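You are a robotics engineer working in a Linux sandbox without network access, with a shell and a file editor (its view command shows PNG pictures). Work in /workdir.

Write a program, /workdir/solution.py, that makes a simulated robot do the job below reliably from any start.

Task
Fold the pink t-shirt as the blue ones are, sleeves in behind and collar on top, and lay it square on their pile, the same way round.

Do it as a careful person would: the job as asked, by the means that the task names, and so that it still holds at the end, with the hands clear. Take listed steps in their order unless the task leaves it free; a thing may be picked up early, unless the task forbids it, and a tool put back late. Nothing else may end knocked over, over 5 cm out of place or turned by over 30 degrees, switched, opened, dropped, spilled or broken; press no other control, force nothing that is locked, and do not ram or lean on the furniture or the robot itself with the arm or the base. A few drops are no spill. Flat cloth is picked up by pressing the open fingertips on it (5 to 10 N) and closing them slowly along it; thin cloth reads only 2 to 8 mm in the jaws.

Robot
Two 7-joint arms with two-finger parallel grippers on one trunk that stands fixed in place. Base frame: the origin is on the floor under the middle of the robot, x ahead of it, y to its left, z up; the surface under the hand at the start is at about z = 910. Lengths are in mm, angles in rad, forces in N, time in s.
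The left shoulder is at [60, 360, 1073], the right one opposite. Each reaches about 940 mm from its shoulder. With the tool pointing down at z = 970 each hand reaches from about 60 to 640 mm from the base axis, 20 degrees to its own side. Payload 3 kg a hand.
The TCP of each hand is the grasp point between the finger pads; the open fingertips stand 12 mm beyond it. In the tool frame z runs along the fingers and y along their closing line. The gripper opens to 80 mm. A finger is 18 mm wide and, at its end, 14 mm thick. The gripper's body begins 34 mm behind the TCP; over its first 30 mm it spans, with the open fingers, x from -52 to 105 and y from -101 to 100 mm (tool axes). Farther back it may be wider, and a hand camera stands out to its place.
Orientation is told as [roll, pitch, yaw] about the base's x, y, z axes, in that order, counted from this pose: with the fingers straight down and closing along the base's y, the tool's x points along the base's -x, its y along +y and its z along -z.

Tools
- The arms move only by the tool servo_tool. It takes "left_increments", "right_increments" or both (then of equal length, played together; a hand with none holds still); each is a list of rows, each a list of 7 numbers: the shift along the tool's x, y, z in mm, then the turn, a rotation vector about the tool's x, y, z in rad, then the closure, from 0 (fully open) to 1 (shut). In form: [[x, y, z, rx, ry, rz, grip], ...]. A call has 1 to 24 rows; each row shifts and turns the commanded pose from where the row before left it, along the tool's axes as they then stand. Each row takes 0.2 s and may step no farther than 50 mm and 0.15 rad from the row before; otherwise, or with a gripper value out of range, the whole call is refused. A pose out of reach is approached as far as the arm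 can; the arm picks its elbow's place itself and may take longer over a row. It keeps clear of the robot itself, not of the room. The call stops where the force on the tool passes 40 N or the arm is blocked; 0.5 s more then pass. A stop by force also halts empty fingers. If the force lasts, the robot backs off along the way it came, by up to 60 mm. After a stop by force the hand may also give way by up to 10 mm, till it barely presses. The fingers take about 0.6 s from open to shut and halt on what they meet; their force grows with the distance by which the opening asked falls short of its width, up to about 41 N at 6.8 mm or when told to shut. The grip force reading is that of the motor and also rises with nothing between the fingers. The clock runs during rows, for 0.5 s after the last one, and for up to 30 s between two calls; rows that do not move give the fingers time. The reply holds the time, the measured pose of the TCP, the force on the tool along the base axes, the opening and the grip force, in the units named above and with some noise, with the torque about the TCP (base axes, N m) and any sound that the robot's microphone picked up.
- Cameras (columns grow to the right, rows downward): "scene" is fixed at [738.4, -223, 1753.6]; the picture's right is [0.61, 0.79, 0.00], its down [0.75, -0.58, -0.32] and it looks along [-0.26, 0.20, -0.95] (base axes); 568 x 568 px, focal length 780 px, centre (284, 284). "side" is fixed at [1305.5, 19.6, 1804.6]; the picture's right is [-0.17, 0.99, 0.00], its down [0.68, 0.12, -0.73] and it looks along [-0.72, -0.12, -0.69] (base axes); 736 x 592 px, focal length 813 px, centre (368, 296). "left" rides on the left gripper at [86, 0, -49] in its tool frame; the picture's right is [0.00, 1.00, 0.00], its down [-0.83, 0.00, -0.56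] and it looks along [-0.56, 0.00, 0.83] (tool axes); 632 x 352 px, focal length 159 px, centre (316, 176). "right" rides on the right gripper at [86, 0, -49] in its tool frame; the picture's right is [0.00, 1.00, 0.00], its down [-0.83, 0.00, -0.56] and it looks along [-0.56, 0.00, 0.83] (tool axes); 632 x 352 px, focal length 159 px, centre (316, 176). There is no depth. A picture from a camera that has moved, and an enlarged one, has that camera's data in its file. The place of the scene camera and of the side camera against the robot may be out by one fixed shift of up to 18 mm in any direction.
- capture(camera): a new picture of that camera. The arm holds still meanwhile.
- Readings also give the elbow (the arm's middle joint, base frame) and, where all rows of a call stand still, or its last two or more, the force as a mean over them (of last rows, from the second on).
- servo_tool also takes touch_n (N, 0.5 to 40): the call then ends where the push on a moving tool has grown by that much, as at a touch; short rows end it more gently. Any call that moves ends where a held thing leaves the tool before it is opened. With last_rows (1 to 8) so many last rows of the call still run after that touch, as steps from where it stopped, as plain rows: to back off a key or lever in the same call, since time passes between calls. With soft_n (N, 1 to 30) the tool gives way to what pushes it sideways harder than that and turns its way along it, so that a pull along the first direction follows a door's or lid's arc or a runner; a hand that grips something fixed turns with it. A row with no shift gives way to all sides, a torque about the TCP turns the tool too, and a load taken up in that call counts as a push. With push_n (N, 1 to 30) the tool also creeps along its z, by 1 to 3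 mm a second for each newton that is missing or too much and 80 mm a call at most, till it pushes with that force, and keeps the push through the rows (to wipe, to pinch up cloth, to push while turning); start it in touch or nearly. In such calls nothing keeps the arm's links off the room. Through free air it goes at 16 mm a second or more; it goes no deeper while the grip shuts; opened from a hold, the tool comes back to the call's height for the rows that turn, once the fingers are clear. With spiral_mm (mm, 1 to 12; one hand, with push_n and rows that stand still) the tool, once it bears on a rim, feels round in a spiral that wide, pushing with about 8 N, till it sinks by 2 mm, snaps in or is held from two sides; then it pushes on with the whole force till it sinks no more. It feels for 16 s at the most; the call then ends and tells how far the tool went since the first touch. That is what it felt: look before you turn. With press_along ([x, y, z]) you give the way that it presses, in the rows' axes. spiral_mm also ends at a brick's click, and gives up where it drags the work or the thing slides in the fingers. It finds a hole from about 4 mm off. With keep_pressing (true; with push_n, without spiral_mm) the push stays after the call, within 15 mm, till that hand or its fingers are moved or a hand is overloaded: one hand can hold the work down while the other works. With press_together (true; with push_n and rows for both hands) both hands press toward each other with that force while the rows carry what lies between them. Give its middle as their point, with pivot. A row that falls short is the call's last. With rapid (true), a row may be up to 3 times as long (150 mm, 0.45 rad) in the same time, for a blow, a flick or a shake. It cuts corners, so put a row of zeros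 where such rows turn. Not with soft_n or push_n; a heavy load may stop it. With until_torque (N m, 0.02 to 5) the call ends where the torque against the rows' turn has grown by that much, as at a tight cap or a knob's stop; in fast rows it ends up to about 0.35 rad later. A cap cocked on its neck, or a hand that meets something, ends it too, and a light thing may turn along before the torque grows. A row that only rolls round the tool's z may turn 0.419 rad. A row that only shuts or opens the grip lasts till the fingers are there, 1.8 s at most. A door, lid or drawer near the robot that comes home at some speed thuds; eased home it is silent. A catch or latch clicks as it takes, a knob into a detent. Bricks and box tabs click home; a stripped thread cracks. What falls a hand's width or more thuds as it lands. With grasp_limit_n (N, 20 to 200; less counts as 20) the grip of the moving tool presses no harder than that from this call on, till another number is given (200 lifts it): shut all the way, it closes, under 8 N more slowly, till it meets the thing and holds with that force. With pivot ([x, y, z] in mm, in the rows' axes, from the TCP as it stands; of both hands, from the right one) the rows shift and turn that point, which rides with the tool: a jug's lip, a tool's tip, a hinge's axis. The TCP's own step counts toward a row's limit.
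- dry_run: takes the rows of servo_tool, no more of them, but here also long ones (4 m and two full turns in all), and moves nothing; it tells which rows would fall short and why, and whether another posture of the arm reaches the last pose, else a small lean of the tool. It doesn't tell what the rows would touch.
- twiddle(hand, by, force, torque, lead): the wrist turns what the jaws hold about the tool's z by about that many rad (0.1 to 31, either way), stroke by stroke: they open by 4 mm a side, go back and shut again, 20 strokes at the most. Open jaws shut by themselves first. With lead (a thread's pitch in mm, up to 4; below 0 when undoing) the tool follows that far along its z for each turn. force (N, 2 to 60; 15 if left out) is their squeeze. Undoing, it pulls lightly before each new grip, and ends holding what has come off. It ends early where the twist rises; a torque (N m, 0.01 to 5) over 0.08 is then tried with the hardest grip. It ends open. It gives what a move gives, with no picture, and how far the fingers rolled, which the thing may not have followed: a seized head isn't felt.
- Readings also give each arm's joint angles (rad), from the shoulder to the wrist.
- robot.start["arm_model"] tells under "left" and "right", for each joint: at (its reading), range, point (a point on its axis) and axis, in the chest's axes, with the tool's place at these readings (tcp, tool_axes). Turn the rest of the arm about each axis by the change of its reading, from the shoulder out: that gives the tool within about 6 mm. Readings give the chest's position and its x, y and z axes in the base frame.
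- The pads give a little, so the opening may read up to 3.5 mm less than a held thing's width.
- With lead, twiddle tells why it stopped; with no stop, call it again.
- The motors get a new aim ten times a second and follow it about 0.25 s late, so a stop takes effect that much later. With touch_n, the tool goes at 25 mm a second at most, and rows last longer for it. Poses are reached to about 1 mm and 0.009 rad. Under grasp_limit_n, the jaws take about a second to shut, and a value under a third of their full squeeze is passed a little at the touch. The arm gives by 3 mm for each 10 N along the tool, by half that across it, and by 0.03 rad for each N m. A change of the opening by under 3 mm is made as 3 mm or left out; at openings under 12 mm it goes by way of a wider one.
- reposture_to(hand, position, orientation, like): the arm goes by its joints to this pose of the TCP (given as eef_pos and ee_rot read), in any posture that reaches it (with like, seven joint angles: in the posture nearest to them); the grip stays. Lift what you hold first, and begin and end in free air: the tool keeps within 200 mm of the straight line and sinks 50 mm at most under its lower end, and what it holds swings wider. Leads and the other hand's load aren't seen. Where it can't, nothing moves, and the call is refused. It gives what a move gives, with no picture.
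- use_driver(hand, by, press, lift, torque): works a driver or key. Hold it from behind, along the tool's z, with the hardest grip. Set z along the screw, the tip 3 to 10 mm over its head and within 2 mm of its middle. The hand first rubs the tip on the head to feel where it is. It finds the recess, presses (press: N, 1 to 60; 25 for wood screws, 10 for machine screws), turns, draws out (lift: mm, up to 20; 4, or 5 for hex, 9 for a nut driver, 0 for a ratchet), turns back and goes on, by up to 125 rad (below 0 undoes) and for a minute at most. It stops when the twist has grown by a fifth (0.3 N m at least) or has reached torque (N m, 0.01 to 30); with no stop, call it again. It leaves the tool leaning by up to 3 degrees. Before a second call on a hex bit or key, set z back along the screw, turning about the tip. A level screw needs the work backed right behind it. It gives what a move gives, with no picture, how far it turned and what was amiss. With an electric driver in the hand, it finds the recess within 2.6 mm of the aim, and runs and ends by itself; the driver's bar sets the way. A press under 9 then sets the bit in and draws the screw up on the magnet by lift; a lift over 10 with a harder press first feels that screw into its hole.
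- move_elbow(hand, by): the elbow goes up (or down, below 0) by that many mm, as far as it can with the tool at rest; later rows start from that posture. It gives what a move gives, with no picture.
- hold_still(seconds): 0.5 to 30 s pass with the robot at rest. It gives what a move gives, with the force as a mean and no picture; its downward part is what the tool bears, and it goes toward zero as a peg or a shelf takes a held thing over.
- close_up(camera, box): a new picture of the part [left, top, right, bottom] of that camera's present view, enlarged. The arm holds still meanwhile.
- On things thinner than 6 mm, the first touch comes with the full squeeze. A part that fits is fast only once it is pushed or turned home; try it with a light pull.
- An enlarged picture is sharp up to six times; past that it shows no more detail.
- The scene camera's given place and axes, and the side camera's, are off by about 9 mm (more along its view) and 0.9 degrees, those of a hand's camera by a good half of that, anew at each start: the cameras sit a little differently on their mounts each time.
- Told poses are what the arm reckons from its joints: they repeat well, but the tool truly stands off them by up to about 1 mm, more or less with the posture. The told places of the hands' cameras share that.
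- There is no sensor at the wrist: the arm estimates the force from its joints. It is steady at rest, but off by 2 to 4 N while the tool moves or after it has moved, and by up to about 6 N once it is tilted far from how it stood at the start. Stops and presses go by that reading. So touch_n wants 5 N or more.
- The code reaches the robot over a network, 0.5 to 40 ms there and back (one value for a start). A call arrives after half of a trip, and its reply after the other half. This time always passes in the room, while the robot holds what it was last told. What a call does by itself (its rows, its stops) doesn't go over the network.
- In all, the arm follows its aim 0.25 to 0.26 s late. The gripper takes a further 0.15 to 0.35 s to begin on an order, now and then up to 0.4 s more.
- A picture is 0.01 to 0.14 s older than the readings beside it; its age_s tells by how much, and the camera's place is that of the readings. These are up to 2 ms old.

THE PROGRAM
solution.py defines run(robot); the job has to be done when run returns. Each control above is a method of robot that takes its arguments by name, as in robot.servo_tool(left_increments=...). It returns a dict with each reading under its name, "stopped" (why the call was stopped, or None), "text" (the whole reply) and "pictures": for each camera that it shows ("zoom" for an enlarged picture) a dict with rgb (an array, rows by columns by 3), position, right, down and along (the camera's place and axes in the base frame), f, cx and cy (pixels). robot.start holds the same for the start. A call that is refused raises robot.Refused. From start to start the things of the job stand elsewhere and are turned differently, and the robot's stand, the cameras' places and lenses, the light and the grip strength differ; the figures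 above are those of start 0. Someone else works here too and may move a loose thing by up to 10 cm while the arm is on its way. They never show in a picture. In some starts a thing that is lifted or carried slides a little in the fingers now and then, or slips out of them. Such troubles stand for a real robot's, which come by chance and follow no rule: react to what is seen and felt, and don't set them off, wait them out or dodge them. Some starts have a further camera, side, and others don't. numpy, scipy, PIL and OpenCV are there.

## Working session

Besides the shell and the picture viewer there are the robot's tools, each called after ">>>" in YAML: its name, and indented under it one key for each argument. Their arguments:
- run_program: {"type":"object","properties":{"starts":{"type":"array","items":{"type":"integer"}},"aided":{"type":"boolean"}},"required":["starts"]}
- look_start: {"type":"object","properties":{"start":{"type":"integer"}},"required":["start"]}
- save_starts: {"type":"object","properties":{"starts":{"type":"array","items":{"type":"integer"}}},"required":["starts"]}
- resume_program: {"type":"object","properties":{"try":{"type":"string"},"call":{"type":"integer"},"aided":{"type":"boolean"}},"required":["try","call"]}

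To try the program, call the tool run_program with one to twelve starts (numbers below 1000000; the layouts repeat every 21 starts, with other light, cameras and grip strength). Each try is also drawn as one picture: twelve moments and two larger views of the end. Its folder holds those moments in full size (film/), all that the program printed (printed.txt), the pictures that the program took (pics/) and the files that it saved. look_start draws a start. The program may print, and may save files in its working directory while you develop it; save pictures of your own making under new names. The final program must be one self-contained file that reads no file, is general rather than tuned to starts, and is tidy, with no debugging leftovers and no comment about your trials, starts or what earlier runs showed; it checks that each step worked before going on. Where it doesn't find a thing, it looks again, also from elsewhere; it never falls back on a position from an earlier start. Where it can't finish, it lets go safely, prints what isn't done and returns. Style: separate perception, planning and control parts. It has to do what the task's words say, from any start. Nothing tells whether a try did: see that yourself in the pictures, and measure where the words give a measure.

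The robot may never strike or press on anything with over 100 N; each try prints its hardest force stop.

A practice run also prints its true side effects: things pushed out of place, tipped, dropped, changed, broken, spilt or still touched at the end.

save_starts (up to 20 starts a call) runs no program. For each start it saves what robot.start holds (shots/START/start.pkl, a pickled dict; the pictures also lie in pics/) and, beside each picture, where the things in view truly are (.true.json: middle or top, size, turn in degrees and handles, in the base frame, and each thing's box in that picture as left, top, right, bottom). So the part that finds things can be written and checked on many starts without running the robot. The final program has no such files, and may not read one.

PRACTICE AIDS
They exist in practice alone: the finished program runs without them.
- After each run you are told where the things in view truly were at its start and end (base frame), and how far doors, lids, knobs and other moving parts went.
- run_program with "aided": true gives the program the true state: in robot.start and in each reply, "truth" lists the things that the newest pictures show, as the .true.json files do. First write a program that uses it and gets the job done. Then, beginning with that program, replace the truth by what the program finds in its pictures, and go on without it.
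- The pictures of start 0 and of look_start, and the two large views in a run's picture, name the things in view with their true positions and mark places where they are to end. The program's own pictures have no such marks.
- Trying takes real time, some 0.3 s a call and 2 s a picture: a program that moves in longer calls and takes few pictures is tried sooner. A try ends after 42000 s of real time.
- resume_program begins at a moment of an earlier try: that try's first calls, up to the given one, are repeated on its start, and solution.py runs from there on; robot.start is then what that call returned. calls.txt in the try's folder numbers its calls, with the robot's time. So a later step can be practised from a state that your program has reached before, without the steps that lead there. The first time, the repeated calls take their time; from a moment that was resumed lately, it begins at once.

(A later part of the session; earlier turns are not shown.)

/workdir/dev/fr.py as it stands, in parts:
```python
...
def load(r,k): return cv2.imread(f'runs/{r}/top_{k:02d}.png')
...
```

```bash
cd /workdir && cat src/2_planning.py src/3_control.py
```

```text
# ---------------------------------------------------------------- planning

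SHOULDERS = {hand: np.array([60.0, 360.0 * side, 1073.0]) for hand, side in SIDE.items()}
UPPER_ARM, FOREARM, WRIST_OFFSET, WRIST_TO_TCP = 326.6, 392.8, 88.0, 207.0
CAMERA_ON_TOOL = np.array([86.0, 0.0, -49.0])
FINGERTIP = 12.0
HOVER = 80.0
TILTS = sorted(np.arange(-0.33, 0.61, 0.03), key=abs)


@dataclass
class Pose:
    """A goal for a hand; what is left out stays as it is."""
    position: np.ndarray = None
    axes: np.ndarray = None
    grip: float = None


def posture(hand, position, axes):
    """How far the wrist is from the shoulder at this pose, and how far the last joint is turned."""
    fingers = axes[:, 2]
    flange = position - WRIST_TO_TCP * fingers - SHOULDERS[hand]
    forearm = flange
    for _ in range(4):
        offset = unit(forearm - (forearm @ fingers) * fingers)
        wrist = flange - WRIST_OFFSET * offset
        span = np.linalg.norm(wrist)
        bend = np.arccos(np.clip((FOREARM ** 2 + span ** 2 - UPPER_ARM ** 2) / (2 * FOREARM * span), -1, 1))
        slope = np.arcsin(wrist[2] / span) - bend + 0.212
        forearm = at_height(unit(wrist[:2]) * np.cos(slope), np.sin(slope))
    return span, SIDE[hand] * np.arctan2(np.cross(offset, axes[:, 0]) @ fingers, -offset @ axes[:, 0])


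def in_reach(hand, position, axes):
    span, roll = posture(hand, position, axes)
    return 260 < span < 705 and abs(wrap(roll + 0.8)) < 2.7


def can_pinch(hand, point, axes, surface):
    position = at_height(point, surface + FINGERTIP)
    return in_reach(hand, position, axes) and in_reach(hand, position - HOVER * axes[:, 2], axes)


def reaching_out(hand, position, axes):
    """The pose with the fingers swung away from the shoulder as far as the reach demands."""
    hinge = np.cross(unit(at_height(position - SHOULDERS[hand], 0)), UP)
    for swing in np.arange(0, 1.2, 0.03):
        swung = rotation(hinge * swing) @ axes
        if posture(hand, position, swung)[0] < 685:
            break
    return Pose(position, swung)


def plan_pinch(hand, point, closing, surface, camera=None, lean=0.0):
    """A pose to pinch at a point, closing about along a heading, or None if out of reach."""
    options = []
    for turn, flip in itertools.product((0, 0.25, -0.25, 0.5, -0.5), (1, -1)):
        side = closing + turn + flip * np.pi / 2
        if camera is None or np.cos(side - camera) > -0.2:
            options += [(abs(tilt - lean) + 0.5 * abs(turn) - 0.1 * np.cos(side), side, tilt) for tilt in TILTS]
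    for _, side, tilt in sorted(options):
        if can_pinch(hand, point, tool(side, tilt), surface):
            return Pose(at_height(point, surface + FINGERTIP), tool(side, tilt))
    return None


def plan_close_pinches(points, closing, surface):
    """Poses for two hands side by side, cameras outward and wrists leaning apart, or None."""
    line = points["left"] - points["right"]
    options = []
    for turn in (0, 0.15, -0.15, 0.3, -0.3, 0.45, -0.45, 0.6, -0.6):
        sides = {hand: closing + turn + side * np.pi / 2 for hand, side in SIDE.items()}
        gap = line @ direction(sides["left"])
        tilts = [[tilt for tilt in TILTS if can_pinch(hand, points[hand], tool(sides[hand], tilt), surface)]
                 for hand in HANDS]
        options += [(left ** 2 + right ** 2 + 0.3 * turn ** 2, tool(sides["left"], left), tool(sides["right"], right))
                    for left, right in itertools.product(*tilts) if gap > 112 and gap - 280 * (left + right) > 178]
    if not options:
        return None
    best = min(options, key=lambda option: option[0])
    return {hand: Pose(at_height(points[hand], surface + FINGERTIP), axes) for hand, axes in zip(HANDS, best[1:])}


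def plan_lookout(hand, point, height):
    """A pose that puts the hand's camera as nearly above a point as the arm allows."""
    axes = tool(0, 0.55)
    camera = at_height(point, height)
    camera[0] = max(camera[0], 500)
    while posture(hand, camera - axes @ CAMERA_ON_TOOL, axes)[0] > 685:
        camera[:2] += 10 * unit(SHOULDERS[hand][:2] - camera[:2])
    return Pose(camera - axes @ CAMERA_ON_TOOL, axes, 0.0)


def parking(hand):
    return Pose(np.array([430.0, 430.0 * SIDE[hand] - 90, 1250.0]), tool(SIDE[hand] * np.pi / 2))


def plan_arc(start, end, rise):
    """Points of half an ellipse from one place over to another."""
    turns = np.linspace(0, np.pi, 11)[1:]
    return [start + (end - start) * (1 - np.cos(turn)) / 2 + UP * rise * np.sin(turn) for turn in turns]


class Room:
    """The free part of the table."""

    def __init__(self, edge, pile, cardboard):
        self.edge = edge
        taken = cv2.fillConvexPoly(np.zeros(MAP_SHAPE, np.uint8), to_pixels(pile.corners()).astype(np.int32), 1)
        from_pile = cv2.distanceTransform(1 - taken, cv2.DIST_L2, 5)
        from_cardboard = cv2.distanceTransform((~cardboard).astype(np.uint8), cv2.DIST_L2, 5)
        self.space = np.minimum(from_pile - 35, from_cardboard)
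        self.left_limit = pile.corners()[:, 1].max()

    def clearance(self, points):
        points = np.asarray(points, float).reshape(-1, 2)
        on_table = np.minimum(self.edge.local(points)[:, 0], self.left_limit - points[:, 1])
        return np.minimum(on_table, sample(self.space, points))

    def work_place(self):
        """Where the shirt is best laid out: clear of everything and within both hands' reach."""
        rim = resample(SHIRT, 25)
        needs = [("left", (410, 70), 790), ("right", (410, -70), 790), ("left", (20, 70), 770),
                 ("left", (400, 140), 830), ("right", (400, -140), 830)]
        places = []
        for heading, ahead, y in itertools.product(np.arange(0.2, 0.71, 0.05), range(36, 200, 6), range(-450, 60, 10)):
            frame = Frame(self.edge.at(ahead, y - self.edge.origin[1]), heading)
            cramped = max(0.0, 14 - self.clearance(frame.world(rim)).min())
            far = [distance(frame.world(place), SHOULDERS[hand][:2]) - reach for hand, place, reach in needs]
            places.append((4 * cramped + max(max(far), -40) + 60 * abs(heading - 0.4) + 0.05 * abs(y + 150), frame))
        return min(places, key=lambda place: place[0])[1]


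def plan_pull(cloth, corner, room, surface):
    """Hand, pinch and goal for dragging a corner out of a heap onto free table, or None."""
    tip = cloth.point(corner)
    outward = cloth.outward(corner, 20)
    spot = tip - 22 * outward
    away = angle_of(tip - cloth.centre)
    goals = [(abs(room.edge.local(goal)[0] - 190) + 2 * (355 - length), goal)
             for length in (355, 300, 245) for turn in np.arange(-0.9, 0.91, 0.1)
             for goal in [cloth.centre + length * direction(away + turn)]
             if distance(goal, tip) > 90 and room.clearance(np.linspace(spot, goal, 12)[3:]).min() > 25]
    for hand in sorted(HANDS, key=lambda hand: distance(spot, SHOULDERS[hand][:2])):
        pinch = plan_pinch(hand, spot, angle_of(outward), surface)
        for _, goal in sorted(goals, key=lambda item: item[0]) if pinch else []:
            turn = np.clip(wrap(angle_of(goal - spot) - angle_of(outward)), -0.9, 0.9)
            axes = tool(camera_side(pinch.axes) + turn)
            if can_pinch(hand, goal, axes, surface):
                return hand, pinch, Pose(at_height(goal, surface), axes)
    return None


def plan_fetch(cloth, index, hand, surface):
    """Hand, pinch and goal for dragging a part of the outline to where the given hand gets at it."""
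    wanted = cloth.point(index)
    toward = unit(np.array([380.0, 300.0 * SIDE[hand]]) - wanted)
    length = np.clip(1.15 * (distance(wanted, SHOULDERS[hand][:2]) - 750), 60, 260)
    leading = max((1, -1), key=lambda way: cloth.point(index + 50 * way) @ toward)
    for offset, helper in itertools.product(range(50, 500, 30), (OTHER[hand], hand)):
        outward = cloth.outward(index + leading * offset)
        spot = cloth.point(index + leading * offset) - 12 * outward
        pinch = plan_pinch(helper, spot, angle_of(outward), surface)
        if pinch:
            return helper, pinch, reaching_out(helper, at_height(spot + length * toward, surface), pinch.axes)
    return None


class Carry:
    """Poses for two hands that hold an edge of the cloth stretched across a frame."""

    def __init__(self, pinches, frame, width=None):
        line = (pinches["left"].position - pinches["right"].position)[:2]
        self.frame, self.width = frame, width or np.linalg.norm(line)
        turn = frame.heading - (angle_of(line) - np.pi / 2)
        tilt = -0.12 if self.width < 200 else 0.0
        self.axes = {hand: tool(camera_side(pose.axes) + turn, tilt) for hand, pose in pinches.items()}

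    def through(self, *stations):
        """Goals for both hands, from pairs of the distance along the frame and the height."""
        return {hand: [reaching_out(hand, at_height(self.frame.at(along, side * self.width / 2), z), self.axes[hand])
                       for along, z in stations] for hand, side in SIDE.items()}


# ----------------------------------------------------------------- control

class Arms:
    """Moves, pinches and pictures."""

    def __init__(self, robot):
        self.robot = robot
        self.state = robot.start
        self.grip = {hand: 0.0 for hand in HANDS}
        self.mounts = {hand: np.zeros(6) for hand in HANDS}

    def pose(self, hand):
        position = np.array(self.state[hand + "_eef_pos"], float)
        return Pose(position, orientation(*self.state[hand + "_ee_rot"]), self.grip[hand])

    def holds(self, hand):
        return self.grip[hand] > 0.9 and self.state[hand + "_width"] > 0.8

    def picture(self, hand, box=None):
        if box is None:
            data = self.robot.capture(camera=hand)["pictures"][hand]
        else:
            data = self.robot.close_up(camera=hand, box=[int(edge) for edge in box])["pictures"]["zoom"]
        return Picture(hand, data, self.mounts[hand])

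    def follow(self, tracks, **options):
        """Run through one pose a row for each hand."""
        for first in range(0, max(map(len, tracks.values())), 24):
            rows = {}
            for hand, track in tracks.items():
                part = track[first:first + 24]
                rows[hand + "_increments"] = [
                    [*map(float, before.axes.T @ (after.position - before.position)),
                     *map(float, Rotation.from_matrix(before.axes.T @ after.axes).as_rotvec()), float(after.grip)]
                    for before, after in zip([self.pose(hand)] + part, part)]
                self.grip[hand] = part[-1].grip
            self.state = self.robot.servo_tool(**rows, **options)
            if self.state["stopped"]:
                raise Setback(f"a move was stopped: {self.state['stopped']}")

    def move(self, goals, step=45.0, **options):
        """Move the hands together, in straight lines through their goals, by at most step a row."""
        turn_step = 0.13
        if step > 45:
            turn_step, options = min(0.4, step / 300), dict(options, rapid=True)
        routes = {hand: route if isinstance(route, list) else [route] for hand, route in goals.items()}
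        tracks = {hand: [self.pose(hand)] for hand in routes}
        for stage in zip(*routes.values()):
            legs, count = {}, 1
            for hand, goal in zip(routes, stage):
                start = tracks[hand][-1]
                end = Pose(**{name: getattr(start, name) if value is None else value for name, value in vars(goal).items()})
                turns = [blend(hand, start.axes, end.axes, share) for share in np.linspace(0, 1, 5)]
                turn = 4 * max(Rotation.from_matrix(a.T @ b).magnitude() for a, b in zip(turns, turns[1:]))
                count = max(count, int(np.ceil(max(distance(start.position, end.position) / step, turn / turn_step))))
                legs[hand] = start, end
            for hand, (start, end) in legs.items():
                tracks[hand] += [Pose(start.position + (end.position - start.position) * share,
                                      blend(hand, start.axes, end.axes, share),
                                      start.grip + (end.grip - start.grip) * share)
                                 for share in np.arange(1, count + 1) / count]
        self.follow({hand: track[1:] for hand, track in tracks.items()}, **options)

    def carry(self, goals, step=45.0):
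        """Move with cloth in the fingers, and check that it is still there."""
        self.move(goals, step)
        if not all(self.holds(hand) for hand in goals):
            raise Setback("the cloth slipped out of the fingers")

    def hover(self, pinches, opening):
        """Bring the open hands over their pinches from above; an idle hand gets out of the way."""
        grip = 1 - opening / 80
        above = {hand: Pose(pose.position - HOVER * pose.axes[:, 2], pose.axes, grip) for hand, pose in pinches.items()}
        routes = {hand: [parking(hand)] * 2 for hand in HANDS}
        for hand, pose in above.items():
            aside = [0, 50 * SIDE[hand] * (len(pinches) - 1), 70]
            routes[hand] = [reaching_out(hand, pose.position + aside, pose.axes), pose]
        self.move(routes, step=90)

    def pinch(self, pinches):
        """From the hover, press the open fingertips on the cloth and close them along it."""
        self.move({hand: Pose(pose.position + 8 * UP, pose.axes) for hand, pose in pinches.items()})
        self.follow({hand: [self.pose(hand)] * 3 for hand in pinches}, push_n=7)
        tracks = {}
        for hand in pinches:
            now = self.pose(hand)
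            grips = [*np.linspace(now.grip, 1, 7)[1:], 1, 1]
            # A hair of motion keeps each row to its usual length.
            tracks[hand] = [Pose(now.position + [0.05 * (k % 2), 0, 0], now.axes, grip) for k, grip in enumerate(grips, 1)]
        self.follow(tracks, push_n=7)
        if not all(self.holds(hand) for hand in pinches):
            raise Setback("the fingers closed on nothing")

    def release(self, hands):
        self.move({hand: Pose(grip=0.55) for hand in hands})
        self.move({hand: Pose(self.pose(hand).position - 90 * self.pose(hand).axes[:, 2]) for hand in hands})
```

```bash
cd /workdir && cat src/4_job.py dev/hook.py dev/var.py dev/seq.py dev/fr.py
```

```text
# --------------------------------------------------------------------- job

TUNE = dict(shoulder=140, lay=0, rise=0.9, station=130, width=186, hem_at=24, rise2=0.8, land=0)


class Job:
    def __init__(self, robot):
        self.arms = Arms(robot)
        self.table = NOMINAL_TABLE
        self.pile = self.pile_top = self.room = self.place = None
        self.shirt_at = np.array([600.0, -100.0])
        self.last_holds = None

    # Looking

    def survey_room(self):
        """Calibrate the hand cameras on the table's pattern, and find the pile and the free room."""
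        pictures = [Picture(hand, self.arms.robot.start["pictures"][hand], np.zeros(6)) for hand in HANDS]
        for x, y, z, side, tilt in ((520, 275, 1180, np.pi / 2, 0.2), (470, 240, 1150, 0.3, 0.1), (480, 210, 1300, 0, 0.5)):
            self.arms.move({hand: Pose(np.array([x, y * SIDE[hand] - 60.0, z]), tool(side * SIDE[hand], tilt))
                            for hand in HANDS}, step=90)
            pictures += [self.arms.picture(hand) for hand in HANDS]
        self.arms.mounts, self.table = calibrate(pictures)
        self.pile_top = pile_height(pictures, self.table) or self.table + 35
        self.look_at_pile()
        cardboard = np.any([cardboard_pixels(top_view([picture], self.table)) for picture in pictures[:2] + pictures[-2:]], 0)
        self.room = Room(find_table_edge(top_view(pictures[-1:], self.table), self.pile), self.pile, cardboard)
        self.place = self.room.work_place()

    def look(self, hand, point, pixels, z):
        """A sharp top view of the cloth of one colour, taken from above it, or None if none is seen."""
        for _ in range(2):
            self.arms.move({hand: plan_lookout(hand, point, self.table + 470), OTHER[hand]: parking(OTHER[hand])}, step=90)
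            wide = self.arms.picture(hand)
            cloth = find_cloth(top_view([wide], z), pixels)
            if cloth is None:
                return None
            point = cloth.centre
            if distance(plan_lookout(hand, point, self.table + 470).position, self.arms.pose(hand).position) < 70:
                break
        size, tile = np.array(wide.rgb.shape[1::-1]), np.array([158, 88])
        seen = wide.project(cloth.outline, z)
        low, high = np.clip(seen.min(0) - 8, 0, size - tile), np.clip(seen.max(0) + 8 - tile, 0, size - tile)
        counts = np.ceil(np.maximum(high - low, 0) / (tile - 6)).astype(int) + 1
        starts = [np.linspace(low[k], high[k], counts[k]).astype(int) for k in (0, 1)]
        tiles = [self.arms.picture(hand, (*corner, *(corner + tile))) for corner in itertools.product(*starts)]
        return top_view([wide] + tiles, z)

    def look_at_pile(self):
        expected = [self.pile.frame.origin] if self.pile else []
        for point in expected + [(500, 200), (600, 0), (600, 400)]:
            view = self.look("left", point, blue_pixels, self.pile_top - 5)
            pile = None if view is None else find_pile(view)
            if pile and 150 < pile.width < 230 and 190 < pile.length < 270:
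                self.pile = pile
                return
        raise GiveUp("the pile of blue t-shirts was not found")

    def look_at_shirt(self, z=None):
        for point in (self.shirt_at, (600, -100), (600, -450), (550, 250)):
            hand = "left" if point[1] > 60 else "right"
            view = self.look(hand, point, pink_pixels, z or self.table + 5)
            cloth = None if view is None else find_cloth(view, pink_pixels)
            if cloth:
                self.shirt_at = cloth.centre
                return cloth
        raise GiveUp("the pink t-shirt was not found")

    # Spreading

    def take(self, pinches, opening=48):
        self.arms.hover(pinches, opening)
        self.arms.pinch(pinches)

    def drag(self, hand, pinch, goal):
        self.take({hand: pinch}, 52)
        start, way = pinch.position[:2], unit((goal.position - pinch.position)[:2])
        self.arms.carry({hand: [Pose(at_height(start + 20 * way, self.table + 40)),
                                Pose(at_height(goal.position, self.table + 40), goal.axes),
                                Pose(at_height(goal.position, self.table + 20))]})
        self.arms.release([hand])
        self.shirt_at = self.shirt_at + (goal.position - pinch.position)[:2] / 2

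    def open_heap(self, cloth):
        for corner in rank_corners(cloth):
            pull = plan_pull(cloth, corner, self.room, self.table)
            if pull:
                return self.drag(*pull)
        raise GiveUp("no corner of the pink t-shirt is in reach")

    def take_edge(self, cloth, holds, closings, insets):
        """Pinch the outline at two indices, one with each hand; if one is too far, fetch it and return None."""
        order = sorted((0, 1), key=lambda k: -cloth.point(holds[k])[1])
        line = angle_of(cloth.point(holds[order[0]]) - cloth.point(holds[order[1]]))
        pinches = {}
        for hand, k in zip(HANDS, order):
            spot = cloth.point(holds[k]) + insets[k]
            outside = line if hand == "left" else line + np.pi
            pinches[hand] = plan_pinch(hand, spot, closings[k], self.table, camera=outside, lean=-0.08)
            if pinches[hand] is None:
                fetch = plan_fetch(cloth, holds[k], hand, self.table)
                if fetch is None:
                    raise GiveUp("the pink t-shirt is out of reach")
                return self.drag(*fetch)
        self.take(pinches)
        return pinches

    def lift(self, carry, toward, along, z):
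        first = {hand: Pose(self.arms.pose(hand).position + at_height(30 * toward, 80)) for hand in HANDS}
        self.arms.carry({hand: [first[hand], *route] for hand, route in carry.through((along, z)).items()})

    def lay_from_shoulders(self, cloth, holds, heading):
        inward = direction(heading)
        pinches = self.take_edge(cloth, holds, [heading] * 2, [12 * inward] * 2)
        if pinches is None:
            return
        carry, z = Carry(pinches, self.place), self.table
        if TUNE["lay"] == 0:
            self.lift(carry, inward, 110, z + 470)
            self.arms.carry(carry.through((370, z + 400), (330, z + 240), (230, z + 110)), step=110)
        elif TUNE["lay"] == 1:
            self.lift(carry, inward, 420, z + 450)
            self.arms.carry(carry.through((330, z + 390), (150, z + 150)))
        else:
            self.lift(carry, inward, 110, z + 490)
            self.arms.carry(carry.through((370, z + 490), (372, z + 450), (340, z + 340), (270, z + 220), (190, z + 120)), step=140)
        self.arms.carry(carry.through((60, z + 50), (-10, z + 22)))
        self.last_holds = [self.arms.pose(hand).position[:2] for hand in HANDS]
        self.arms.release(HANDS)
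        self.shirt_at = self.place.at(170)

    def lay_from_hem(self, cloth, hem):
        across = unit(cloth.point(hem[1]) - cloth.point(hem[0]))
        inward = left_of(across)
        insets = [14 * inward + 14 * across, 14 * inward - 14 * across]
        pinches = self.take_edge(cloth, hem, [angle_of(inset) for inset in insets], insets)
        if pinches is None:
            return
        carry, z = Carry(pinches, self.place), self.table
        self.lift(carry, inward, 270, z + 490)
        self.arms.carry(carry.through((20, z + 490), (40, z + 360), (110, z + 240), (190, z + 140)), step=140)
        self.arms.carry(carry.through((340, z + 55), (398, z + 22)))
        self.arms.release(HANDS)
        self.shirt_at = self.place.at(200)

    def spread(self):
        """Work on the shirt until it lies flat on its face."""
        for _ in range(8):
            cloth = self.look_at_shirt()
            flat, hem, collar = find_flat_shirt(cloth), find_hem(cloth), find_collar(cloth)
            holds, self.last_holds = self.last_holds, None
            if flat:
                return cloth, flat
            if hem:
                self.lay_from_hem(cloth, hem)
            elif collar:
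                self.lay_from_shoulders(cloth, [collar[1] - TUNE["shoulder"], collar[1] + TUNE["shoulder"]], collar[0].heading)
            elif holds:
                TUNE["lay"] = (TUNE["lay"] + 1) % 3
                self.lay_from_shoulders(cloth, [cloth.nearest(hold - 20 * self.place.axes[0]) for hold in holds], self.place.heading)
            else:
                self.open_heap(cloth)
        raise GiveUp("the pink t-shirt could not be spread out")

    # Folding

    def fold_side(self, cloth, frame, side):
        reach = edge_offsets(cloth, frame, [TUNE["station"]])[side][0]
        index = cloth.nearest(frame.at(TUNE["station"], SIDE[side] * reach))
        outward = cloth.outward(index, 20)
        spot = cloth.point(index) - 12 * outward
        along, across = frame.local(spot - 18 * outward)
        flap = abs(across) - TUNE["width"] / 2
        goal = frame.at(along, across - 2 * SIDE[side] * flap)
        for hand in (side, OTHER[side]):
            pinch = plan_pinch(hand, spot, angle_of(outward), self.table)
            if pinch and can_pinch(hand, goal, pinch.axes, self.table):
                break
        self.take({hand: pinch})
        arc = plan_arc(pinch.position, at_height(goal, self.table + 30), TUNE["rise"] * flap)
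        self.arms.carry({hand: [Pose(point) for point in arc]}, step=30)
        self.arms.release([hand])

    def fold_in_half(self, cloth, frame):
        edges = edge_offsets(cloth, frame, [350, 370, 390])
        middle = np.mean(edges["left"] - edges["right"]) / 2
        stations = [middle + 68, middle - 68]
        ends = end_offsets(cloth, frame, stations)[1]
        spots = {hand: frame.at(end - 14, across) for hand, end, across in zip(HANDS, ends, stations)}
        pinches = plan_close_pinches(spots, frame.heading, self.table)
        if pinches is None:
            raise GiveUp("hem out of reach")
        self.take(pinches, 52)
        goals = Carry(pinches, frame).through((TUNE["hem_at"] + 32, self.table + 36))
        routes = {}
        for hand, pinch in pinches.items():
            arc = plan_arc(pinch.position, goals[hand][0].position, TUNE["rise2"] * 170)
            routes[hand] = [reaching_out(hand, point, blend(hand, pinch.axes, goals[hand][0].axes, k / len(arc))) for k, point in enumerate(arc, 1)]
        self.arms.carry(routes, step=35)
        self.arms.release(HANDS)

    def put_on_pile(self, cloth, frame):
        packet = measure_packet(cloth, frame.heading + np.pi)
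        frame = Frame(packet.frame.at(packet.length / 2 - NECK_TIP), packet.frame.heading + np.pi)
        spots = {hand: frame.at(24, 70 * side) for hand, side in SIDE.items()}
        pinches = plan_close_pinches(spots, frame.heading, self.table)
        if pinches is None:
            raise GiveUp("collar out of reach")
        self.take(pinches, 70)
        hang = packet.length - NECK_TIP - 45
        self.arms.carry(Carry(pinches, frame).through((50, self.table + 100), (hang, self.table + hang + 20), (hang, self.pile_top + hang + 70)), step=35)
        target = self.pile.frame
        carry, z = Carry(pinches, target), self.pile_top
        end = packet.length / 2 - NECK_TIP - 45
        self.arms.carry(carry.through((end - hang - 15, z + hang + 60)), step=25)
        self.arms.robot.hold_still(seconds=1.0)
        turns = np.linspace(0, np.pi / 2, 7)
        self.arms.carry(carry.through(*[(end - hang - 15 + (hang + 15) * np.sin(t), z + 32 + (hang - 15) * np.cos(t)) for t in turns]), step=25)
        self.arms.release(HANDS)
        self.shirt_at = target.origin

    def run(self):
        self.survey_room()
        cloth, frame = self.spread()
        for side in HANDS:
            self.fold_side(cloth, frame, side)
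            cloth = self.look_at_shirt()
        self.fold_in_half(cloth, frame)
        self.shirt_at = frame.at(110)
        cloth = self.look_at_shirt(self.table + 12)
        self.put_on_pile(cloth, frame)
        self.look_at_shirt(self.pile_top + 12)


def run(robot):
    try:
        Job(robot).run()
    except (GiveUp, Setback) as reason:
        print("Not done:", reason)


# ---- development hook (not part of the final program)
import pickle as _pk, time as _tm, sys as _sy, traceback as _tb
_LOG = open('log.txt', 'w'); _T0 = _tm.time(); _S = dict(n=0, k=0, truth=None)
def log(*a): print(*a, file=_LOG, flush=True)
class _Spy:
    def __init__(s, r): s._r = r; s.start = r.start; s.Refused = r.Refused; _S['truth'] = r.start.get('truth')
    def __getattr__(s, name):
        f = getattr(s._r, name)
        def call(**kw):
            rep = f(**kw); _S['n'] += 1
            if rep.get('truth'): _S['truth'] = rep['truth']
            if name not in ('capture', 'close_up'):
                fr = _sy._getframe(1); names = []
                while fr: names.append(fr.f_code.co_name); fr = fr.f_back
                tag = '/'.join([x for x in names if x not in ('follow', 'move', 'run', '_run', 'wrapped', '<module>', 'main')][:2][::-1])
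                extra = [l for l in rep['text'].split('\n') if not l.startswith(('t:', 'left_', 'right_', 'chest', 'left joints', 'right joints'))]
                log(f"{_S['n']}[{tag}] t={rep['t']:.1f} w={_tm.time()-_T0:.0f} {rep['stopped'] or ''}", *[f"|{h[0]} {np.int_(np.round(rep[h+'_eef_pos'])).tolist()} F{np.int_(np.round(rep[h+'_wrist_force'])).tolist()} {rep[h+'_width']}" for h in HANDS], extra or '')
            return rep
        return call
def _wrap(cls, name, after):
    f = getattr(cls, name)
    def wrapped(self, *a, **k):
        r = f(self, *a, **k); after(self, r, a); return r
    setattr(cls, name, wrapped)
def _seen(job, cloth, a):
    _S['k'] += 1; k = _S['k']
    cv2.imwrite(f'top_{k:02d}.png', np.clip(cloth.view[..., ::-1], 0, 255).astype('u1'))
    _pk.dump(dict(truth=_S['truth'], pile=(job.pile.frame.origin, job.pile.frame.heading, job.pile.length, job.pile.width), place=(job.place.origin, job.place.heading), call=_S['n'], table=job.table, top=job.pile_top, mounts=job.arms.mounts), open(f'top_{k:02d}.pkl', 'wb'))
    t = [t for t in _S['truth'] or [] if 'pink' in t['name']]
    log(f'LOOK {k} call {_S["n"]} area {cloth.area:.0f} collar {bool(find_collar(cloth))} hem {bool(find_hem(cloth))} flat {bool(find_flat_shirt(cloth))}', *[(x['lies_open'], x['top_z']) for x in t])
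_wrap(Job, 'look_at_shirt', _seen)
_wrap(Job, 'survey_room', lambda j, r, a: log('ROOM', j.table, j.pile_top, j.pile, 'edge', j.room.edge, 'place', j.place))
_real_run = run
def run(robot):
    if 'variant' in globals(): variant(robot)
    try: _real_run(_Spy(robot))
    except Exception: log(_tb.format_exc()); raise
def variant(robot):
    x = int([t for t in robot.start['truth'] if 'pink' in t['name']][0]['centre'][0])
    k = [701, 603, 658, 691, 570, 677, 613, 681, 566, 571, 667, 717].index(x)
    TUNE.update(lay=k % 3, rise=(0.6, 0.9)[k % 2], station=(120, 150)[k // 6], shoulder=(130, 145)[k // 3 % 2], rise2=(0.6, 0.9)[k // 2 % 2])
    log('TUNE', TUNE)
"""seq.py W COLS SIZE files...  (crops of top views around the pink cloth, heading-up optional)"""
import sys,cv2,numpy as np,pickle,glob
def crop(f,size):
    im=cv2.imread(f); a=im.astype(int); m=((a[...,2]-a[...,1]>35)&(a[...,0]>a[...,1]+5)).astype('u1')
    n,l,st,c=cv2.connectedComponentsWithStats(m); k=1+np.argmax(st[1:,4]) if n>1 else 0
    cx,cy=st[k,0]+st[k,2]//2,st[k,1]+st[k,3]//2
    try:
        for t in pickle.load(open(f[:-4]+'.pkl','rb'))['truth'] or []:
            if 'pink' in t['name']:
                for nm,q in zip(['H','H','S','S','N'],t['own_corners']+[t['neck']]):
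                    u=(int(600-q[1]),int(1150-q[0])); cv2.circle(im,u,3,(0,255,0),-1); cv2.putText(im,nm,u,0,.6,(0,255,255))
    except FileNotFoundError: pass
    return cv2.getRectSubPix(im,(size,size),(float(cx),float(cy)))
if __name__=='__main__':
    w,cols,size=map(int,sys.argv[1:4]); ims=[]
    for f in sys.argv[4:]:
        im=cv2.resize(crop(f,size),(w,w),interpolation=cv2.INTER_AREA) if f!='-' else np.zeros((w,w,3),'u1')
        cv2.putText(im,f.replace('runs/','').replace('top_','').replace('start','s')[:-4],(2,12),0,.42,(0,255,255),1); ims.append(im)
    ims+=[ims[0]*0]*(-len(ims)%cols)
    cv2.imwrite('tmp/a.png',np.vstack([np.hstack(ims[k:k+cols]) for k in range(0,len(ims),cols)]))
"""fr.py COLS SCALE run:flatK:k,k,k ... views in the frame of the flat shirt of view flatK"""
import sys,pickle,re
exec(''.join(open(f'src/{n}.py').read() for n in('0_head','1_perception')))
def load(r,k): return cv2.imread(f'runs/{r}/top_{k:02d}.png')
def frame_of(r,k):
    c=find_cloth(load(r,k)[...,::-1].astype('f4'),pink_pixels); col,hem=find_collar(c),find_hem(c)
    return Frame(col[0].origin,angle_of(c.point(np.array(hem)).mean(0)-col[0].origin))
def flat_index(r): return [int(l.split()[1]) for l in open(f'runs/{r}/log.txt') if l.startswith('LOOK') and 'flat True' in l][0]
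if __name__=='__main__':
    cols,sc=int(sys.argv[1]),float(sys.argv[2]); o=[]
    for a in sys.argv[3:]:
        r,ks=a.split(':'); r=r.replace('s','_start'); k0=flat_index(r); F=frame_of(r,k0)
        pts=[(int(l.split('[')[0]),np.array(eval(m)[:2],float),l.split('[')[1].split(']')[0]) for l in open(f'runs/{r}/log.txt') if re.match(r'\d+\[.*(pinch|carry)',l) for m,w in re.findall(r'\|[lr] (\[[^]]*\]) F\[[^]]*\] ([\d.]+)',l) if float(w)<25]
        for d in map(int,ks.split(',')):
            k=k0+d; U,V=np.meshgrid(np.arange(260,-260,-sc),np.arange(460,-50,-sc)); im=load(r,k)
            if im is None: o.append(np.zeros(U.shape+(3,),'u1')); continue
            P=to_pixels(F.world(np.dstack([V,U]))).astype('f4'); w=cv2.remap(cv2.GaussianBlur(im,(0,0),.4*sc),P[...,0],P[...,1],1); px=lambda v,u:(int((260-u)/sc),int((460-v)/sc))
            for u in(-93,93): cv2.line(w,px(460,u),px(-50,u),(0,200,0),1)
            for v in(0,225,425): cv2.line(w,px(v,260),px(v,200),(0,200,0),1); cv2.line(w,px(v,-260),px(v,-200),(0,200,0),1)
            c1=pickle.load(open(f'runs/{r}/top_{k:02d}.pkl','rb'))['call']; c0=pickle.load(open(f'runs/{r}/top_{k-1:02d}.pkl','rb'))['call']
            for n,p,tag in pts:
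                if c0<n<c1 and d>0: cv2.circle(w,px(*F.local(p)),3,(0,255,255) if 'pinch' in tag else (255,255,0),-1)
            cv2.putText(w,f'{a.split(":")[0]}+{d}',(2,12),0,.45,(0,255,255)); o.append(w)
    o+=[o[0]*0]*(-len(o)%cols); cv2.imwrite('tmp/a.png',np.vstack([np.hstack(o[k:k+cols]) for k in range(0,len(o),cols)]))
```

```bash
cd /workdir && ls runs | tail -30 && ls runs/013_start2 runs/013_start2/film && cat runs/013_start2/log.txt | cut -c1-220
```

```text
011_start0
011_start1
011_start10
011_start11
011_start16
011_start17
011_start4
011_start9
012_start0
012_start10
012_start11
012_start13
012_start15
012_start18
012_start2
012_start3
012_start6
012_start8
013_start0
013_start1
013_start10
013_start11
013_start18
013_start2
013_start3
013_start4
013_start5
013_start6
013_start8
013_start9
runs/013_start2:
calls.txt
film
film.png
log.txt
pics
printed.txt
solution.py
top_01.pkl
top_01.png
top_02.pkl
top_02.png
top_03.pkl
top_03.png
top_04.pkl
top_04.png
top_05.pkl
top_05.png
top_06.pkl
top_06.png
top_07.pkl
top_07.png
top_08.pkl
top_08.png
top_09.pkl
top_09.png
top_10.pkl
top_10.png

runs/013_start2/film:
00_0s.png
01_19s.png
02_30s.png
03_49s.png
04_65s.png
05_78s.png
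06_100s.png
07_124s.png
08_147s.png
09_176s.png
10_197s.png
11_223s.png
TUNE {'shoulder': 130, 'lay': 2, 'rise': 0.6, 'station': 120, 'width': 186, 'hem_at': 24, 'rise2': 0.9, 'land': 0}
1[_run_code/survey_room] t=1.8 w=2  |l [521, 215, 1180] F[0, 0, 1] 80.1 |r [520, -336, 1180] F[0, 0, 0] 80.1 
4[_run_code/survey_room] t=3.4 w=6  |l [468, 180, 1150] F[0, 0, 0] 80.1 |r [470, -299, 1150] F[0, -2, 1] 80.1 
7[_run_code/survey_room] t=5.2 w=11  |l [482, 150, 1299] F[-1, -1, 1] 80.1 |r [481, -271, 1299] F[-1, -2, 2] 80.1 
10[look_at_pile/look] t=10.9 w=28  |l [452, 199, 1294] F[0, -1, 0] 80.1 |r [430, -519, 1251] F[-1, -2, -1] 80.1 
ROOM 909.0021636431144 944.0021636431144 Packet(frame=Frame(origin=array([424.79715292, 167.69966026]), heading=np.float64(0.02950089799816328)), length=np.float64(227.10597763037885), width=182.0) edge Frame(origin=arra
14[look_at_shirt/look] t=15.5 w=41  |l [430, 340, 1250] F[0, 0, 0] 80.1 |r [553, -103, 1292] F[-1, -1, 1] 80.1 
LOOK 1 call 17 area 30380 collar False hem False flat False (0.2, 1033.0)
18[take/hover] t=18.8 w=59  |l [430, 340, 1250] F[1, 1, 0] 80.1 |r [691, -189, 1001] F[-2, -2, 0] 51.9 
19[take/pinch] t=19.7 w=77  |l [429, 340, 1250] F[0, 0, 0] 80.1 |r [691, -190, 930] F[-1, -1, 1] 51.9 
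20[take/pinch] t=20.8 w=108  |l [429, 340, 1250] F[1, 1, 0] 80.1 |r [692, -190, 928] F[-1, -2, 6] 51.9 
21[take/pinch] t=23.8 w=180  |l [429, 340, 1250] F[1, 0, 0] 80.1 |r [692, -190, 926] F[0, 0, 6] 3.3 
22[drag/carry] t=26.3 w=234  |l [430, 340, 1250] F[0, 0, 0] 80.1 |r [471, -402, 928] F[-1, -2, 1] 3.3 
23[drag/release] t=27.4 w=255  |l [430, 340, 1250] F[0, 0, 0] 80.1 |r [471, -402, 928] F[-1, -2, 1] 36.3 
24[drag/release] t=28.4 w=271  |l [430, 340, 1250] F[1, -2, 0] 80.1 |r [472, -401, 1019] F[0, -1, -1] 36.3 
25[look_at_shirt/look] t=29.7 w=276  |l [429, 340, 1250] F[1, -1, 0] 80.1 |r [505, -206, 1292] F[-1, -2, 1] 80.1 
LOOK 2 call 28 area 60214 collar True hem False flat False (0.4, 981.0)
29[take/hover] t=32.5 w=284  |l [430, 340, 1250] F[1, -1, 0] 80.1 |r [725, -181, 999] F[-1, -1, 0] 51.9 
30[take/pinch] t=33.6 w=295  |l [430, 340, 1250] F[1, -1, 0] 80.1 |r [725, -181, 929] F[-1, -1, 0] 51.9 
31[take/pinch] t=34.8 w=316  |l [430, 340, 1250] F[0, -1, 0] 80.1 |r [725, -181, 925] F[-1, -1, 7] 52.2 
32[take/pinch] t=42.9 w=466  |l [430, 340, 1250] F[0, -1, 0] 80.1 |r [725, -181, 925] F[-1, -1, 7] 5.7 
33[drag/carry] t=44.7 w=496  |l [430, 341, 1250] F[0, 0, 1] 80.1 |r [639, -48, 926] F[-1, -2, 3] 3.9 
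34[drag/release] t=45.8 w=516  |l [430, 340, 1250] F[0, 1, 1] 80.1 |r [640, -48, 925] F[0, 0, 2] 35.7 
35[drag/release] t=46.8 w=529  |l [430, 340, 1250] F[0, 0, 1] 80.1 |r [640, -49, 1014] F[0, 0, -1] 35.7 
36[look_at_shirt/look] t=49.4 w=533  |l [429, 340, 1250] F[0, 0, 0] 80.1 |r [512, -174, 1293] F[-1, -2, 0] 80.1 
LOOK 3 call 39 area 61664 collar True hem False flat False (0.41, 977.0)
40[take/hover] t=52.2 w=540  |l [679, -66, 1001] F[0, 0, 0] 48.0 |r [652, -303, 1000] F[-2, 0, 0] 48.0 
41[take/pinch] t=53.1 w=549  |l [679, -73, 929] F[-1, 0, 2] 48.0 |r [651, -298, 931] F[-1, -1, 1] 48.0 
42[take/pinch] t=54.4 w=572  |l [679, -72, 925] F[0, 0, 3] 48.0 |r [651, -298, 929] F[-1, -1, 6] 48.3 
43[take/pinch] t=59.4 w=686  |l [678, -74, 925] F[-2, 0, 7] 3.3 |r [652, -298, 929] F[-2, 0, 6] 2.7 
44[lift/carry] t=62.6 w=753  |l [396, -93, 1396] F[0, -2, -2] 3.0 |r [482, -301, 1396] F[-2, -2, -1] 2.4 
45[lay_from_shoulders/carry] t=64.8 w=794  |l [466, -62, 1030] F[0, 0, 0] 3.0 |r [554, -270, 1030] F[0, 0, 2] 2.4 
46[lay_from_shoulders/carry] t=66.6 w=829  |l [282, -139, 932] F[0, -1, 2] 3.0 |r [371, -348, 932] F[0, 0, 1] 2.4 
47[lay_from_shoulders/release] t=68.5 w=856  |l [282, -139, 932] F[0, -1, 1] 36.0 |r [371, -348, 932] F[-1, 0, -1] 36.3 
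48[lay_from_shoulders/release] t=69.8 w=876  |l [282, -139, 1022] F[0, 0, 0] 36.0 |r [370, -348, 1022] F[-1, -2, -1] 36.6 
49[look_at_shirt/look] t=72.5 w=885  |l [432, 338, 1251] F[0, -1, 1] 36.0 |r [453, -173, 1293] F[-1, -2, 0] 80.1 
LOOK 4 call 54 area 121851 collar False hem True flat False (0.78, 957.0)
55[take/hover] t=76.6 w=897  |l [588, 33, 1001] F[-1, 0, 0] 48.0 |r [678, -226, 1000] F[-2, -1, 0] 48.0 
56[take/pinch] t=77.7 w=906  |l [594, 30, 929] F[1, -1, 0] 48.0 |r [682, -219, 929] F[-1, -2, 0] 48.0 
57[take/pinch] t=78.8 w=924  |l [595, 30, 924] F[0, 1, 9] 48.0 |r [682, -219, 926] F[-1, -1, 5] 48.0 
58[take/pinch] t=88.8 w=1085  |l [595, 28, 925] F[0, -3, 7] 3.0 |r [682, -217, 926] F[-3, 1, 7] 6.6 
59[lift/carry] t=91.5 w=1128  |l [535, -16, 1394] F[0, -1, -1] 3.0 |r [633, -255, 1395] F[-1, -2, -1] 6.3 
60[lay_from_hem/carry] t=93.4 w=1153  |l [455, -48, 1053] F[-3, -2, 2] 3.0 |r [561, -287, 1051] F[-3, 0, 1] 6.3 
61[lay_from_hem/carry] t=95.1 w=1179  |l [654, 40, 927] F[0, -2, 1] 3.0 |r [758, -206, 930] F[-2, 1, 1] 6.3 
62[lay_from_hem/release] t=96.3 w=1193  |l [654, 40, 926] F[0, 0, 0] 36.0 |r [758, -207, 930] F[-1, 0, 0] 36.3 
63[lay_from_hem/release] t=97.5 w=1201  |l [654, 40, 1017] F[1, -1, 0] 36.0 |r [756, -207, 1020] F[-1, -1, -1] 36.3 
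64[look_at_shirt/look] t=99.8 w=1204  |l [430, 340, 1248] F[0, -1, 0] 36.0 |r [473, -162, 1292] F[-2, -2, 1] 80.1 
LOOK 5 call 71 area 140783 collar True hem False flat False (0.91, 942.0)
72[take/hover] t=103.0 w=1212  |l [336, -138, 1000] F[-1, -2, 0] 48.0 |r [442, -358, 1000] F[-2, -2, 0] 48.0 
73[take/pinch] t=103.9 w=1216  |l [336, -144, 929] F[-2, -1, 1] 48.0 |r [439, -351, 930] F[-1, 0, 1] 48.0 
74[take/pinch] t=105.1 w=1231  |l [337, -144, 924] F[-1, 0, 5] 48.0 |r [440, -352, 926] F[-1, -1, 2] 48.0 
75[take/pinch] t=117.4 w=1409  |l [338, -145, 925] F[0, -2, 7] 2.4 |r [441, -351, 925] F[0, 0, 7] 6.6 
76[lift/carry] t=120.9 w=1455  |l [392, -92, 1395] F[-1, -1, 2] 2.4 |r [484, -304, 1395] F[-2, 0, 0] 3.3 
77[lay_from_shoulders/carry] t=124.1 w=1498  |l [467, -58, 1030] F[1, -1, 0] 2.4 |r [558, -272, 1029] F[-2, -1, 0] 3.3 
78[lay_from_shoulders/carry] t=126.6 w=1542  |l [281, -136, 931] F[1, 0, 1] 2.4 |r [370, -351, 932] F[0, 0, 1] 3.3 
79[lay_from_shoulders/release] t=128.5 w=1572  |l [280, -138, 931] F[1, 0, 0] 36.6 |r [370, -351, 932] F[0, 0, 0] 36.3 
80[lay_from_shoulders/release] t=129.7 w=1587  |l [281, -137, 1021] F[0, -1, 0] 36.6 |r [370, -352, 1022] F[-1, -1, -1] 36.3 
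81[look_at_shirt/look] t=131.7 w=1590  |l [429, 340, 1251] F[-1, -1, 1] 36.6 |r [452, -172, 1292] F[-2, -2, 1] 80.1 
LOOK 6 call 88 area 142077 collar True hem True flat True (0.92, 938.0)
89[take/hover] t=134.7 w=1599  |l [341, -39, 1000] F[-1, -2, 1] 48.6 |r [429, -519, 1248] F[-2, -1, 0] 80.1 
90[take/pinch] t=135.7 w=1605  |l [338, -41, 929] F[-1, 0, 0] 48.6 |r [428, -519, 1248] F[-2, -1, 1] 80.1 
91[take/pinch] t=136.8 w=1619  |l [339, -41, 925] F[-3, 0, 6] 48.3 |r [428, -519, 1248] F[-2, -1, 0] 80.1 
92[take/pinch] t=139.2 w=1657  |l [339, -41, 925] F[-2, -1, 7] 3.6 |r [428, -520, 1248] F[-2, -1, 0] 80.1 
93[fold_side/carry] t=141.7 w=1695  |l [402, -196, 936] F[0, 0, 1] 3.6 |r [428, -519, 1248] F[0, -1, 1] 80.1 
94[fold_side/release] t=142.9 w=1712  |l [402, -196, 935] F[0, 0, 1] 35.7 |r [429, -519, 1248] F[0, -1, 1] 80.1 
95[fold_side/release] t=143.8 w=1722  |l [403, -196, 1025] F[1, -2, 0] 35.7 |r [429, -520, 1248] F[0, -1, 0] 80.1 
96[look_at_shirt/look] t=146.6 w=1729  |l [431, 338, 1251] F[-1, 0, 1] 35.7 |r [452, -187, 1294] F[-1, -1, 0] 80.1 
LOOK 7 call 100 area 108331 collar True hem False flat False (0.71, 951.0)
101[take/hover] t=149.9 w=1736  |l [430, 341, 1251] F[-1, -1, 0] 35.7 |r [465, -401, 1002] F[-1, -2, 0] 48.0 
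102[take/pinch] t=150.8 w=1741  |l [429, 341, 1251] F[-1, -1, 1] 35.7 |r [466, -402, 929] F[-1, 0, 0] 48.0 
103[take/pinch] t=152.0 w=1754  |l [429, 341, 1250] F[0, -1, 1] 35.7 |r [466, -402, 926] F[-2, 0, 6] 48.0 
104[take/pinch] t=155.6 w=1803  |l [429, 341, 1250] F[0, 0, 1] 35.7 |r [466, -401, 926] F[1, 0, 7] 3.0 
105[fold_side/carry] t=158.1 w=1837  |l [429, 341, 1250] F[1, -1, 0] 35.7 |r [399, -224, 936] F[-1, -2, 3] 3.0 
106[fold_side/release] t=159.2 w=1851  |l [430, 341, 1250] F[1, -1, 1] 35.7 |r [398, -224, 935] F[-2, -1, 0] 36.0 
107[fold_side/release] t=160.2 w=1861  |l [430, 341, 1250] F[1, -1, 0] 35.7 |r [398, -223, 1026] F[-1, -1, -1] 36.0 
108[look_at_shirt/look] t=161.7 w=1869  |l [430, 340, 1250] F[0, 0, 0] 35.7 |r [453, -215, 1292] F[-1, -2, -1] 79.8 
LOOK 8 call 112 area 84380 collar True hem False flat False (0.55, 953.0)
113[take/hover] t=164.9 w=1876  |l [640, -53, 1002] F[0, -1, 0] 51.6 |r [686, -193, 1001] F[0, -2, 0] 51.9 
114[take/pinch] t=166.7 w=1883  |l [642, -57, 931] F[-1, -2, 1] 51.6 |r [684, -187, 929] F[-2, -1, 0] 51.9 
115[take/pinch] t=167.9 w=1895  |l [641, -58, 927] F[0, -2, 4] 51.6 |r [684, -187, 925] F[-3, -2, 7] 52.2 
116[take/pinch] t=176.2 w=1999  |l [641, -59, 926] F[-1, -2, 7] 7.8 |r [684, -186, 925] F[0, -2, 6] 3.6 
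117[fold_in_half/carry] t=181.0 w=2063  |l [316, -174, 942] F[-1, 0, 1] 3.3 |r [362, -304, 941] F[0, -1, 1] 3.6 
118[fold_in_half/release] t=186.5 w=2149  |l [316, -175, 942] F[-1, 0, 0] 36.3 |r [362, -304, 941] F[0, -1, 1] 35.7 
119[fold_in_half/release] t=187.7 w=2169  |l [312, -165, 1031] F[0, -1, 0] 36.3 |r [366, -315, 1030] F[-1, -1, -1] 35.7 
120[look_at_shirt/look] t=190.4 w=2182  |l [430, 338, 1252] F[-1, -1, 1] 36.3 |r [453, -220, 1292] F[-2, -2, 0] 79.5 
LOOK 9 call 123 area 46264 collar True hem False flat False (0.31, 951.0)
124[take/hover] t=194.1 w=2189  |l [294, -190, 1000] F[0, -1, 1] 70.2 |r [365, -336, 996] F[-1, -1, -1] 69.6 
125[take/pinch] t=195.6 w=2202  |l [293, -191, 930] F[-1, -2, 1] 70.2 |r [343, -321, 930] F[-1, -2, 3] 69.3 
126[take/pinch] t=196.7 w=2224  |l [292, -192, 928] F[-2, -1, 6] 70.2 |r [343, -321, 930] F[-2, -2, 7] 69.6 
127[take/pinch] t=206.3 w=2405  |l [293, -191, 928] F[-1, -1, 7] 7.5 |r [343, -320, 930] F[-1, 1, 10] 6.0 
128[put_on_pile/carry] t=209.0 w=2452  |l [432, -138, 1181] F[0, -3, -1] 7.2 |r [480, -269, 1182] F[-1, 1, -2] 5.4 
129[put_on_pile/carry] t=213.2 w=2521  |l [293, 235, 1176] F[0, -2, 0] 7.2 |r [297, 94, 1174] F[0, 0, 0] 5.4 
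130[_run_code/put_on_pile] t=214.8 w=2546  |l [293, 234, 1176] F[0, -2, 0] 7.2 |r [297, 94, 1174] F[0, 1, 0] 5.4 
131[put_on_pile/carry] t=218.2 w=2611  |l [478, 238, 977] F[0, -3, 4] 7.2 |r [482, 98, 979] F[-2, 0, 5] 5.4 
132[put_on_pile/release] t=219.9 w=2658  |l [478, 239, 976] F[0, -1, 3] 36.0 |r [484, 98, 980] F[-2, -1, 3] 36.0 
133[put_on_pile/release] t=221.1 w=2678  |l [471, 248, 1065] F[-2, -1, 0] 36.0 |r [489, 89, 1066] F[-1, 0, 0] 36.3 
134[look_at_shirt/look] t=223.2 w=2694  |l [452, 166, 1293] F[-2, -1, -1] 80.1 |r [429, -519, 1250] F[-1, 0, -1] 36.3 
LOOK 10 call 136 area 28295 collar False hem False flat False (0.2, 1008.0)
```

View /workdir/start0/pics/000_side.png

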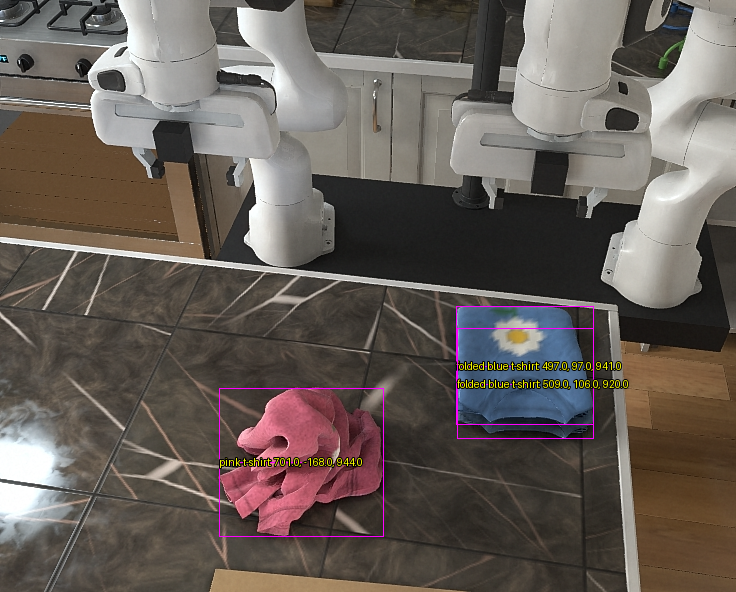

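```bash
cd /workdir && python3 dev/fr.py 4 1.3 013s2:0,1,2,3 013s6:0,1,2,3 013s5:0,1,2,3 && python3 - <<'E'
import pickle
for k in (6,9,10):
    d=pickle.load(open(f'runs/013_start2/top_{k:02d}.pkl','rb'))
    print(k,[t for t in d['truth'] if 'pink' in t['name']])
print([t for t in d['truth'] if 'blue' in t['name']])
E
```

```text
6 [{'name': 'pink t-shirt', 'centre': [465.0, -189.0, 915.0], 'corners': [[264.0, -95.0, 921.0], [382.0, -396.0, 921.0], [727.0, -260.0, 915.0], [625.0, 30.0, 912.0]], 'top_z': 938.0, 'own_corners': [[625.0, 30.0, 912.0], [727.0, -260.0, 915.0], [457.0, -390.0, 918.0], [338.0, -94.0, 911.0]], 'lies_open': 0.92, 'neck': [285.0, -257.0, 912.0]}]
9 [{'name': 'pink t-shirt', 'centre': [401.0, -221.0, 923.0], 'corners': [[275.0, -152.0, 930.0], [345.0, -360.0, 926.0], [522.0, -278.0, 926.0], [455.0, -100.0, 930.0]], 'top_z': 951.0, 'own_corners': [[278.0, -184.0, 927.0], [345.0, -357.0, 916.0], [411.0, -225.0, 934.0], [372.0, -175.0, 921.0]], 'lies_open': 0.31, 'neck': [291.0, -255.0, 912.0]}]
10 [{'name': 'pink t-shirt', 'centre': [481.0, 158.0, 969.0], 'corners': [[408.0, 236.0, 968.0], [437.0, 52.0, 959.0], [542.0, 44.0, 944.0], [516.0, 270.0, 953.0]], 'top_z': 1008.0, 'own_corners': [[463.0, 253.0, 1005.0], [471.0, 65.0, 977.0], [492.0, 162.0, 965.0], [496.0, 213.0, 960.0]], 'lies_open': 0.2, 'neck': [450.0, 175.0, 983.0]}]
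[{'name': 'folded blue t-shirt', 'centre': [429.0, 166.0, 941.0], 'size': [189.0, 229.0, 21.0], 'yaw': -85.0, 'tilt': 0, 'foot_top_z': [931.0, 952.0]}, {'name': 'folded blue t-shirt', 'centre': [441.0, 174.0, 920.0], 'size': [189.0, 229.0, 21.0], 'yaw': -87.0, 'tilt': 0, 'foot_top_z': [908.0, 932.0]}][ WARN:0@0.590] global loadsave.cpp:275 findDecoder imread_('runs/013_start6/top_08.png'): can't open/read file: check file path/integrity
```

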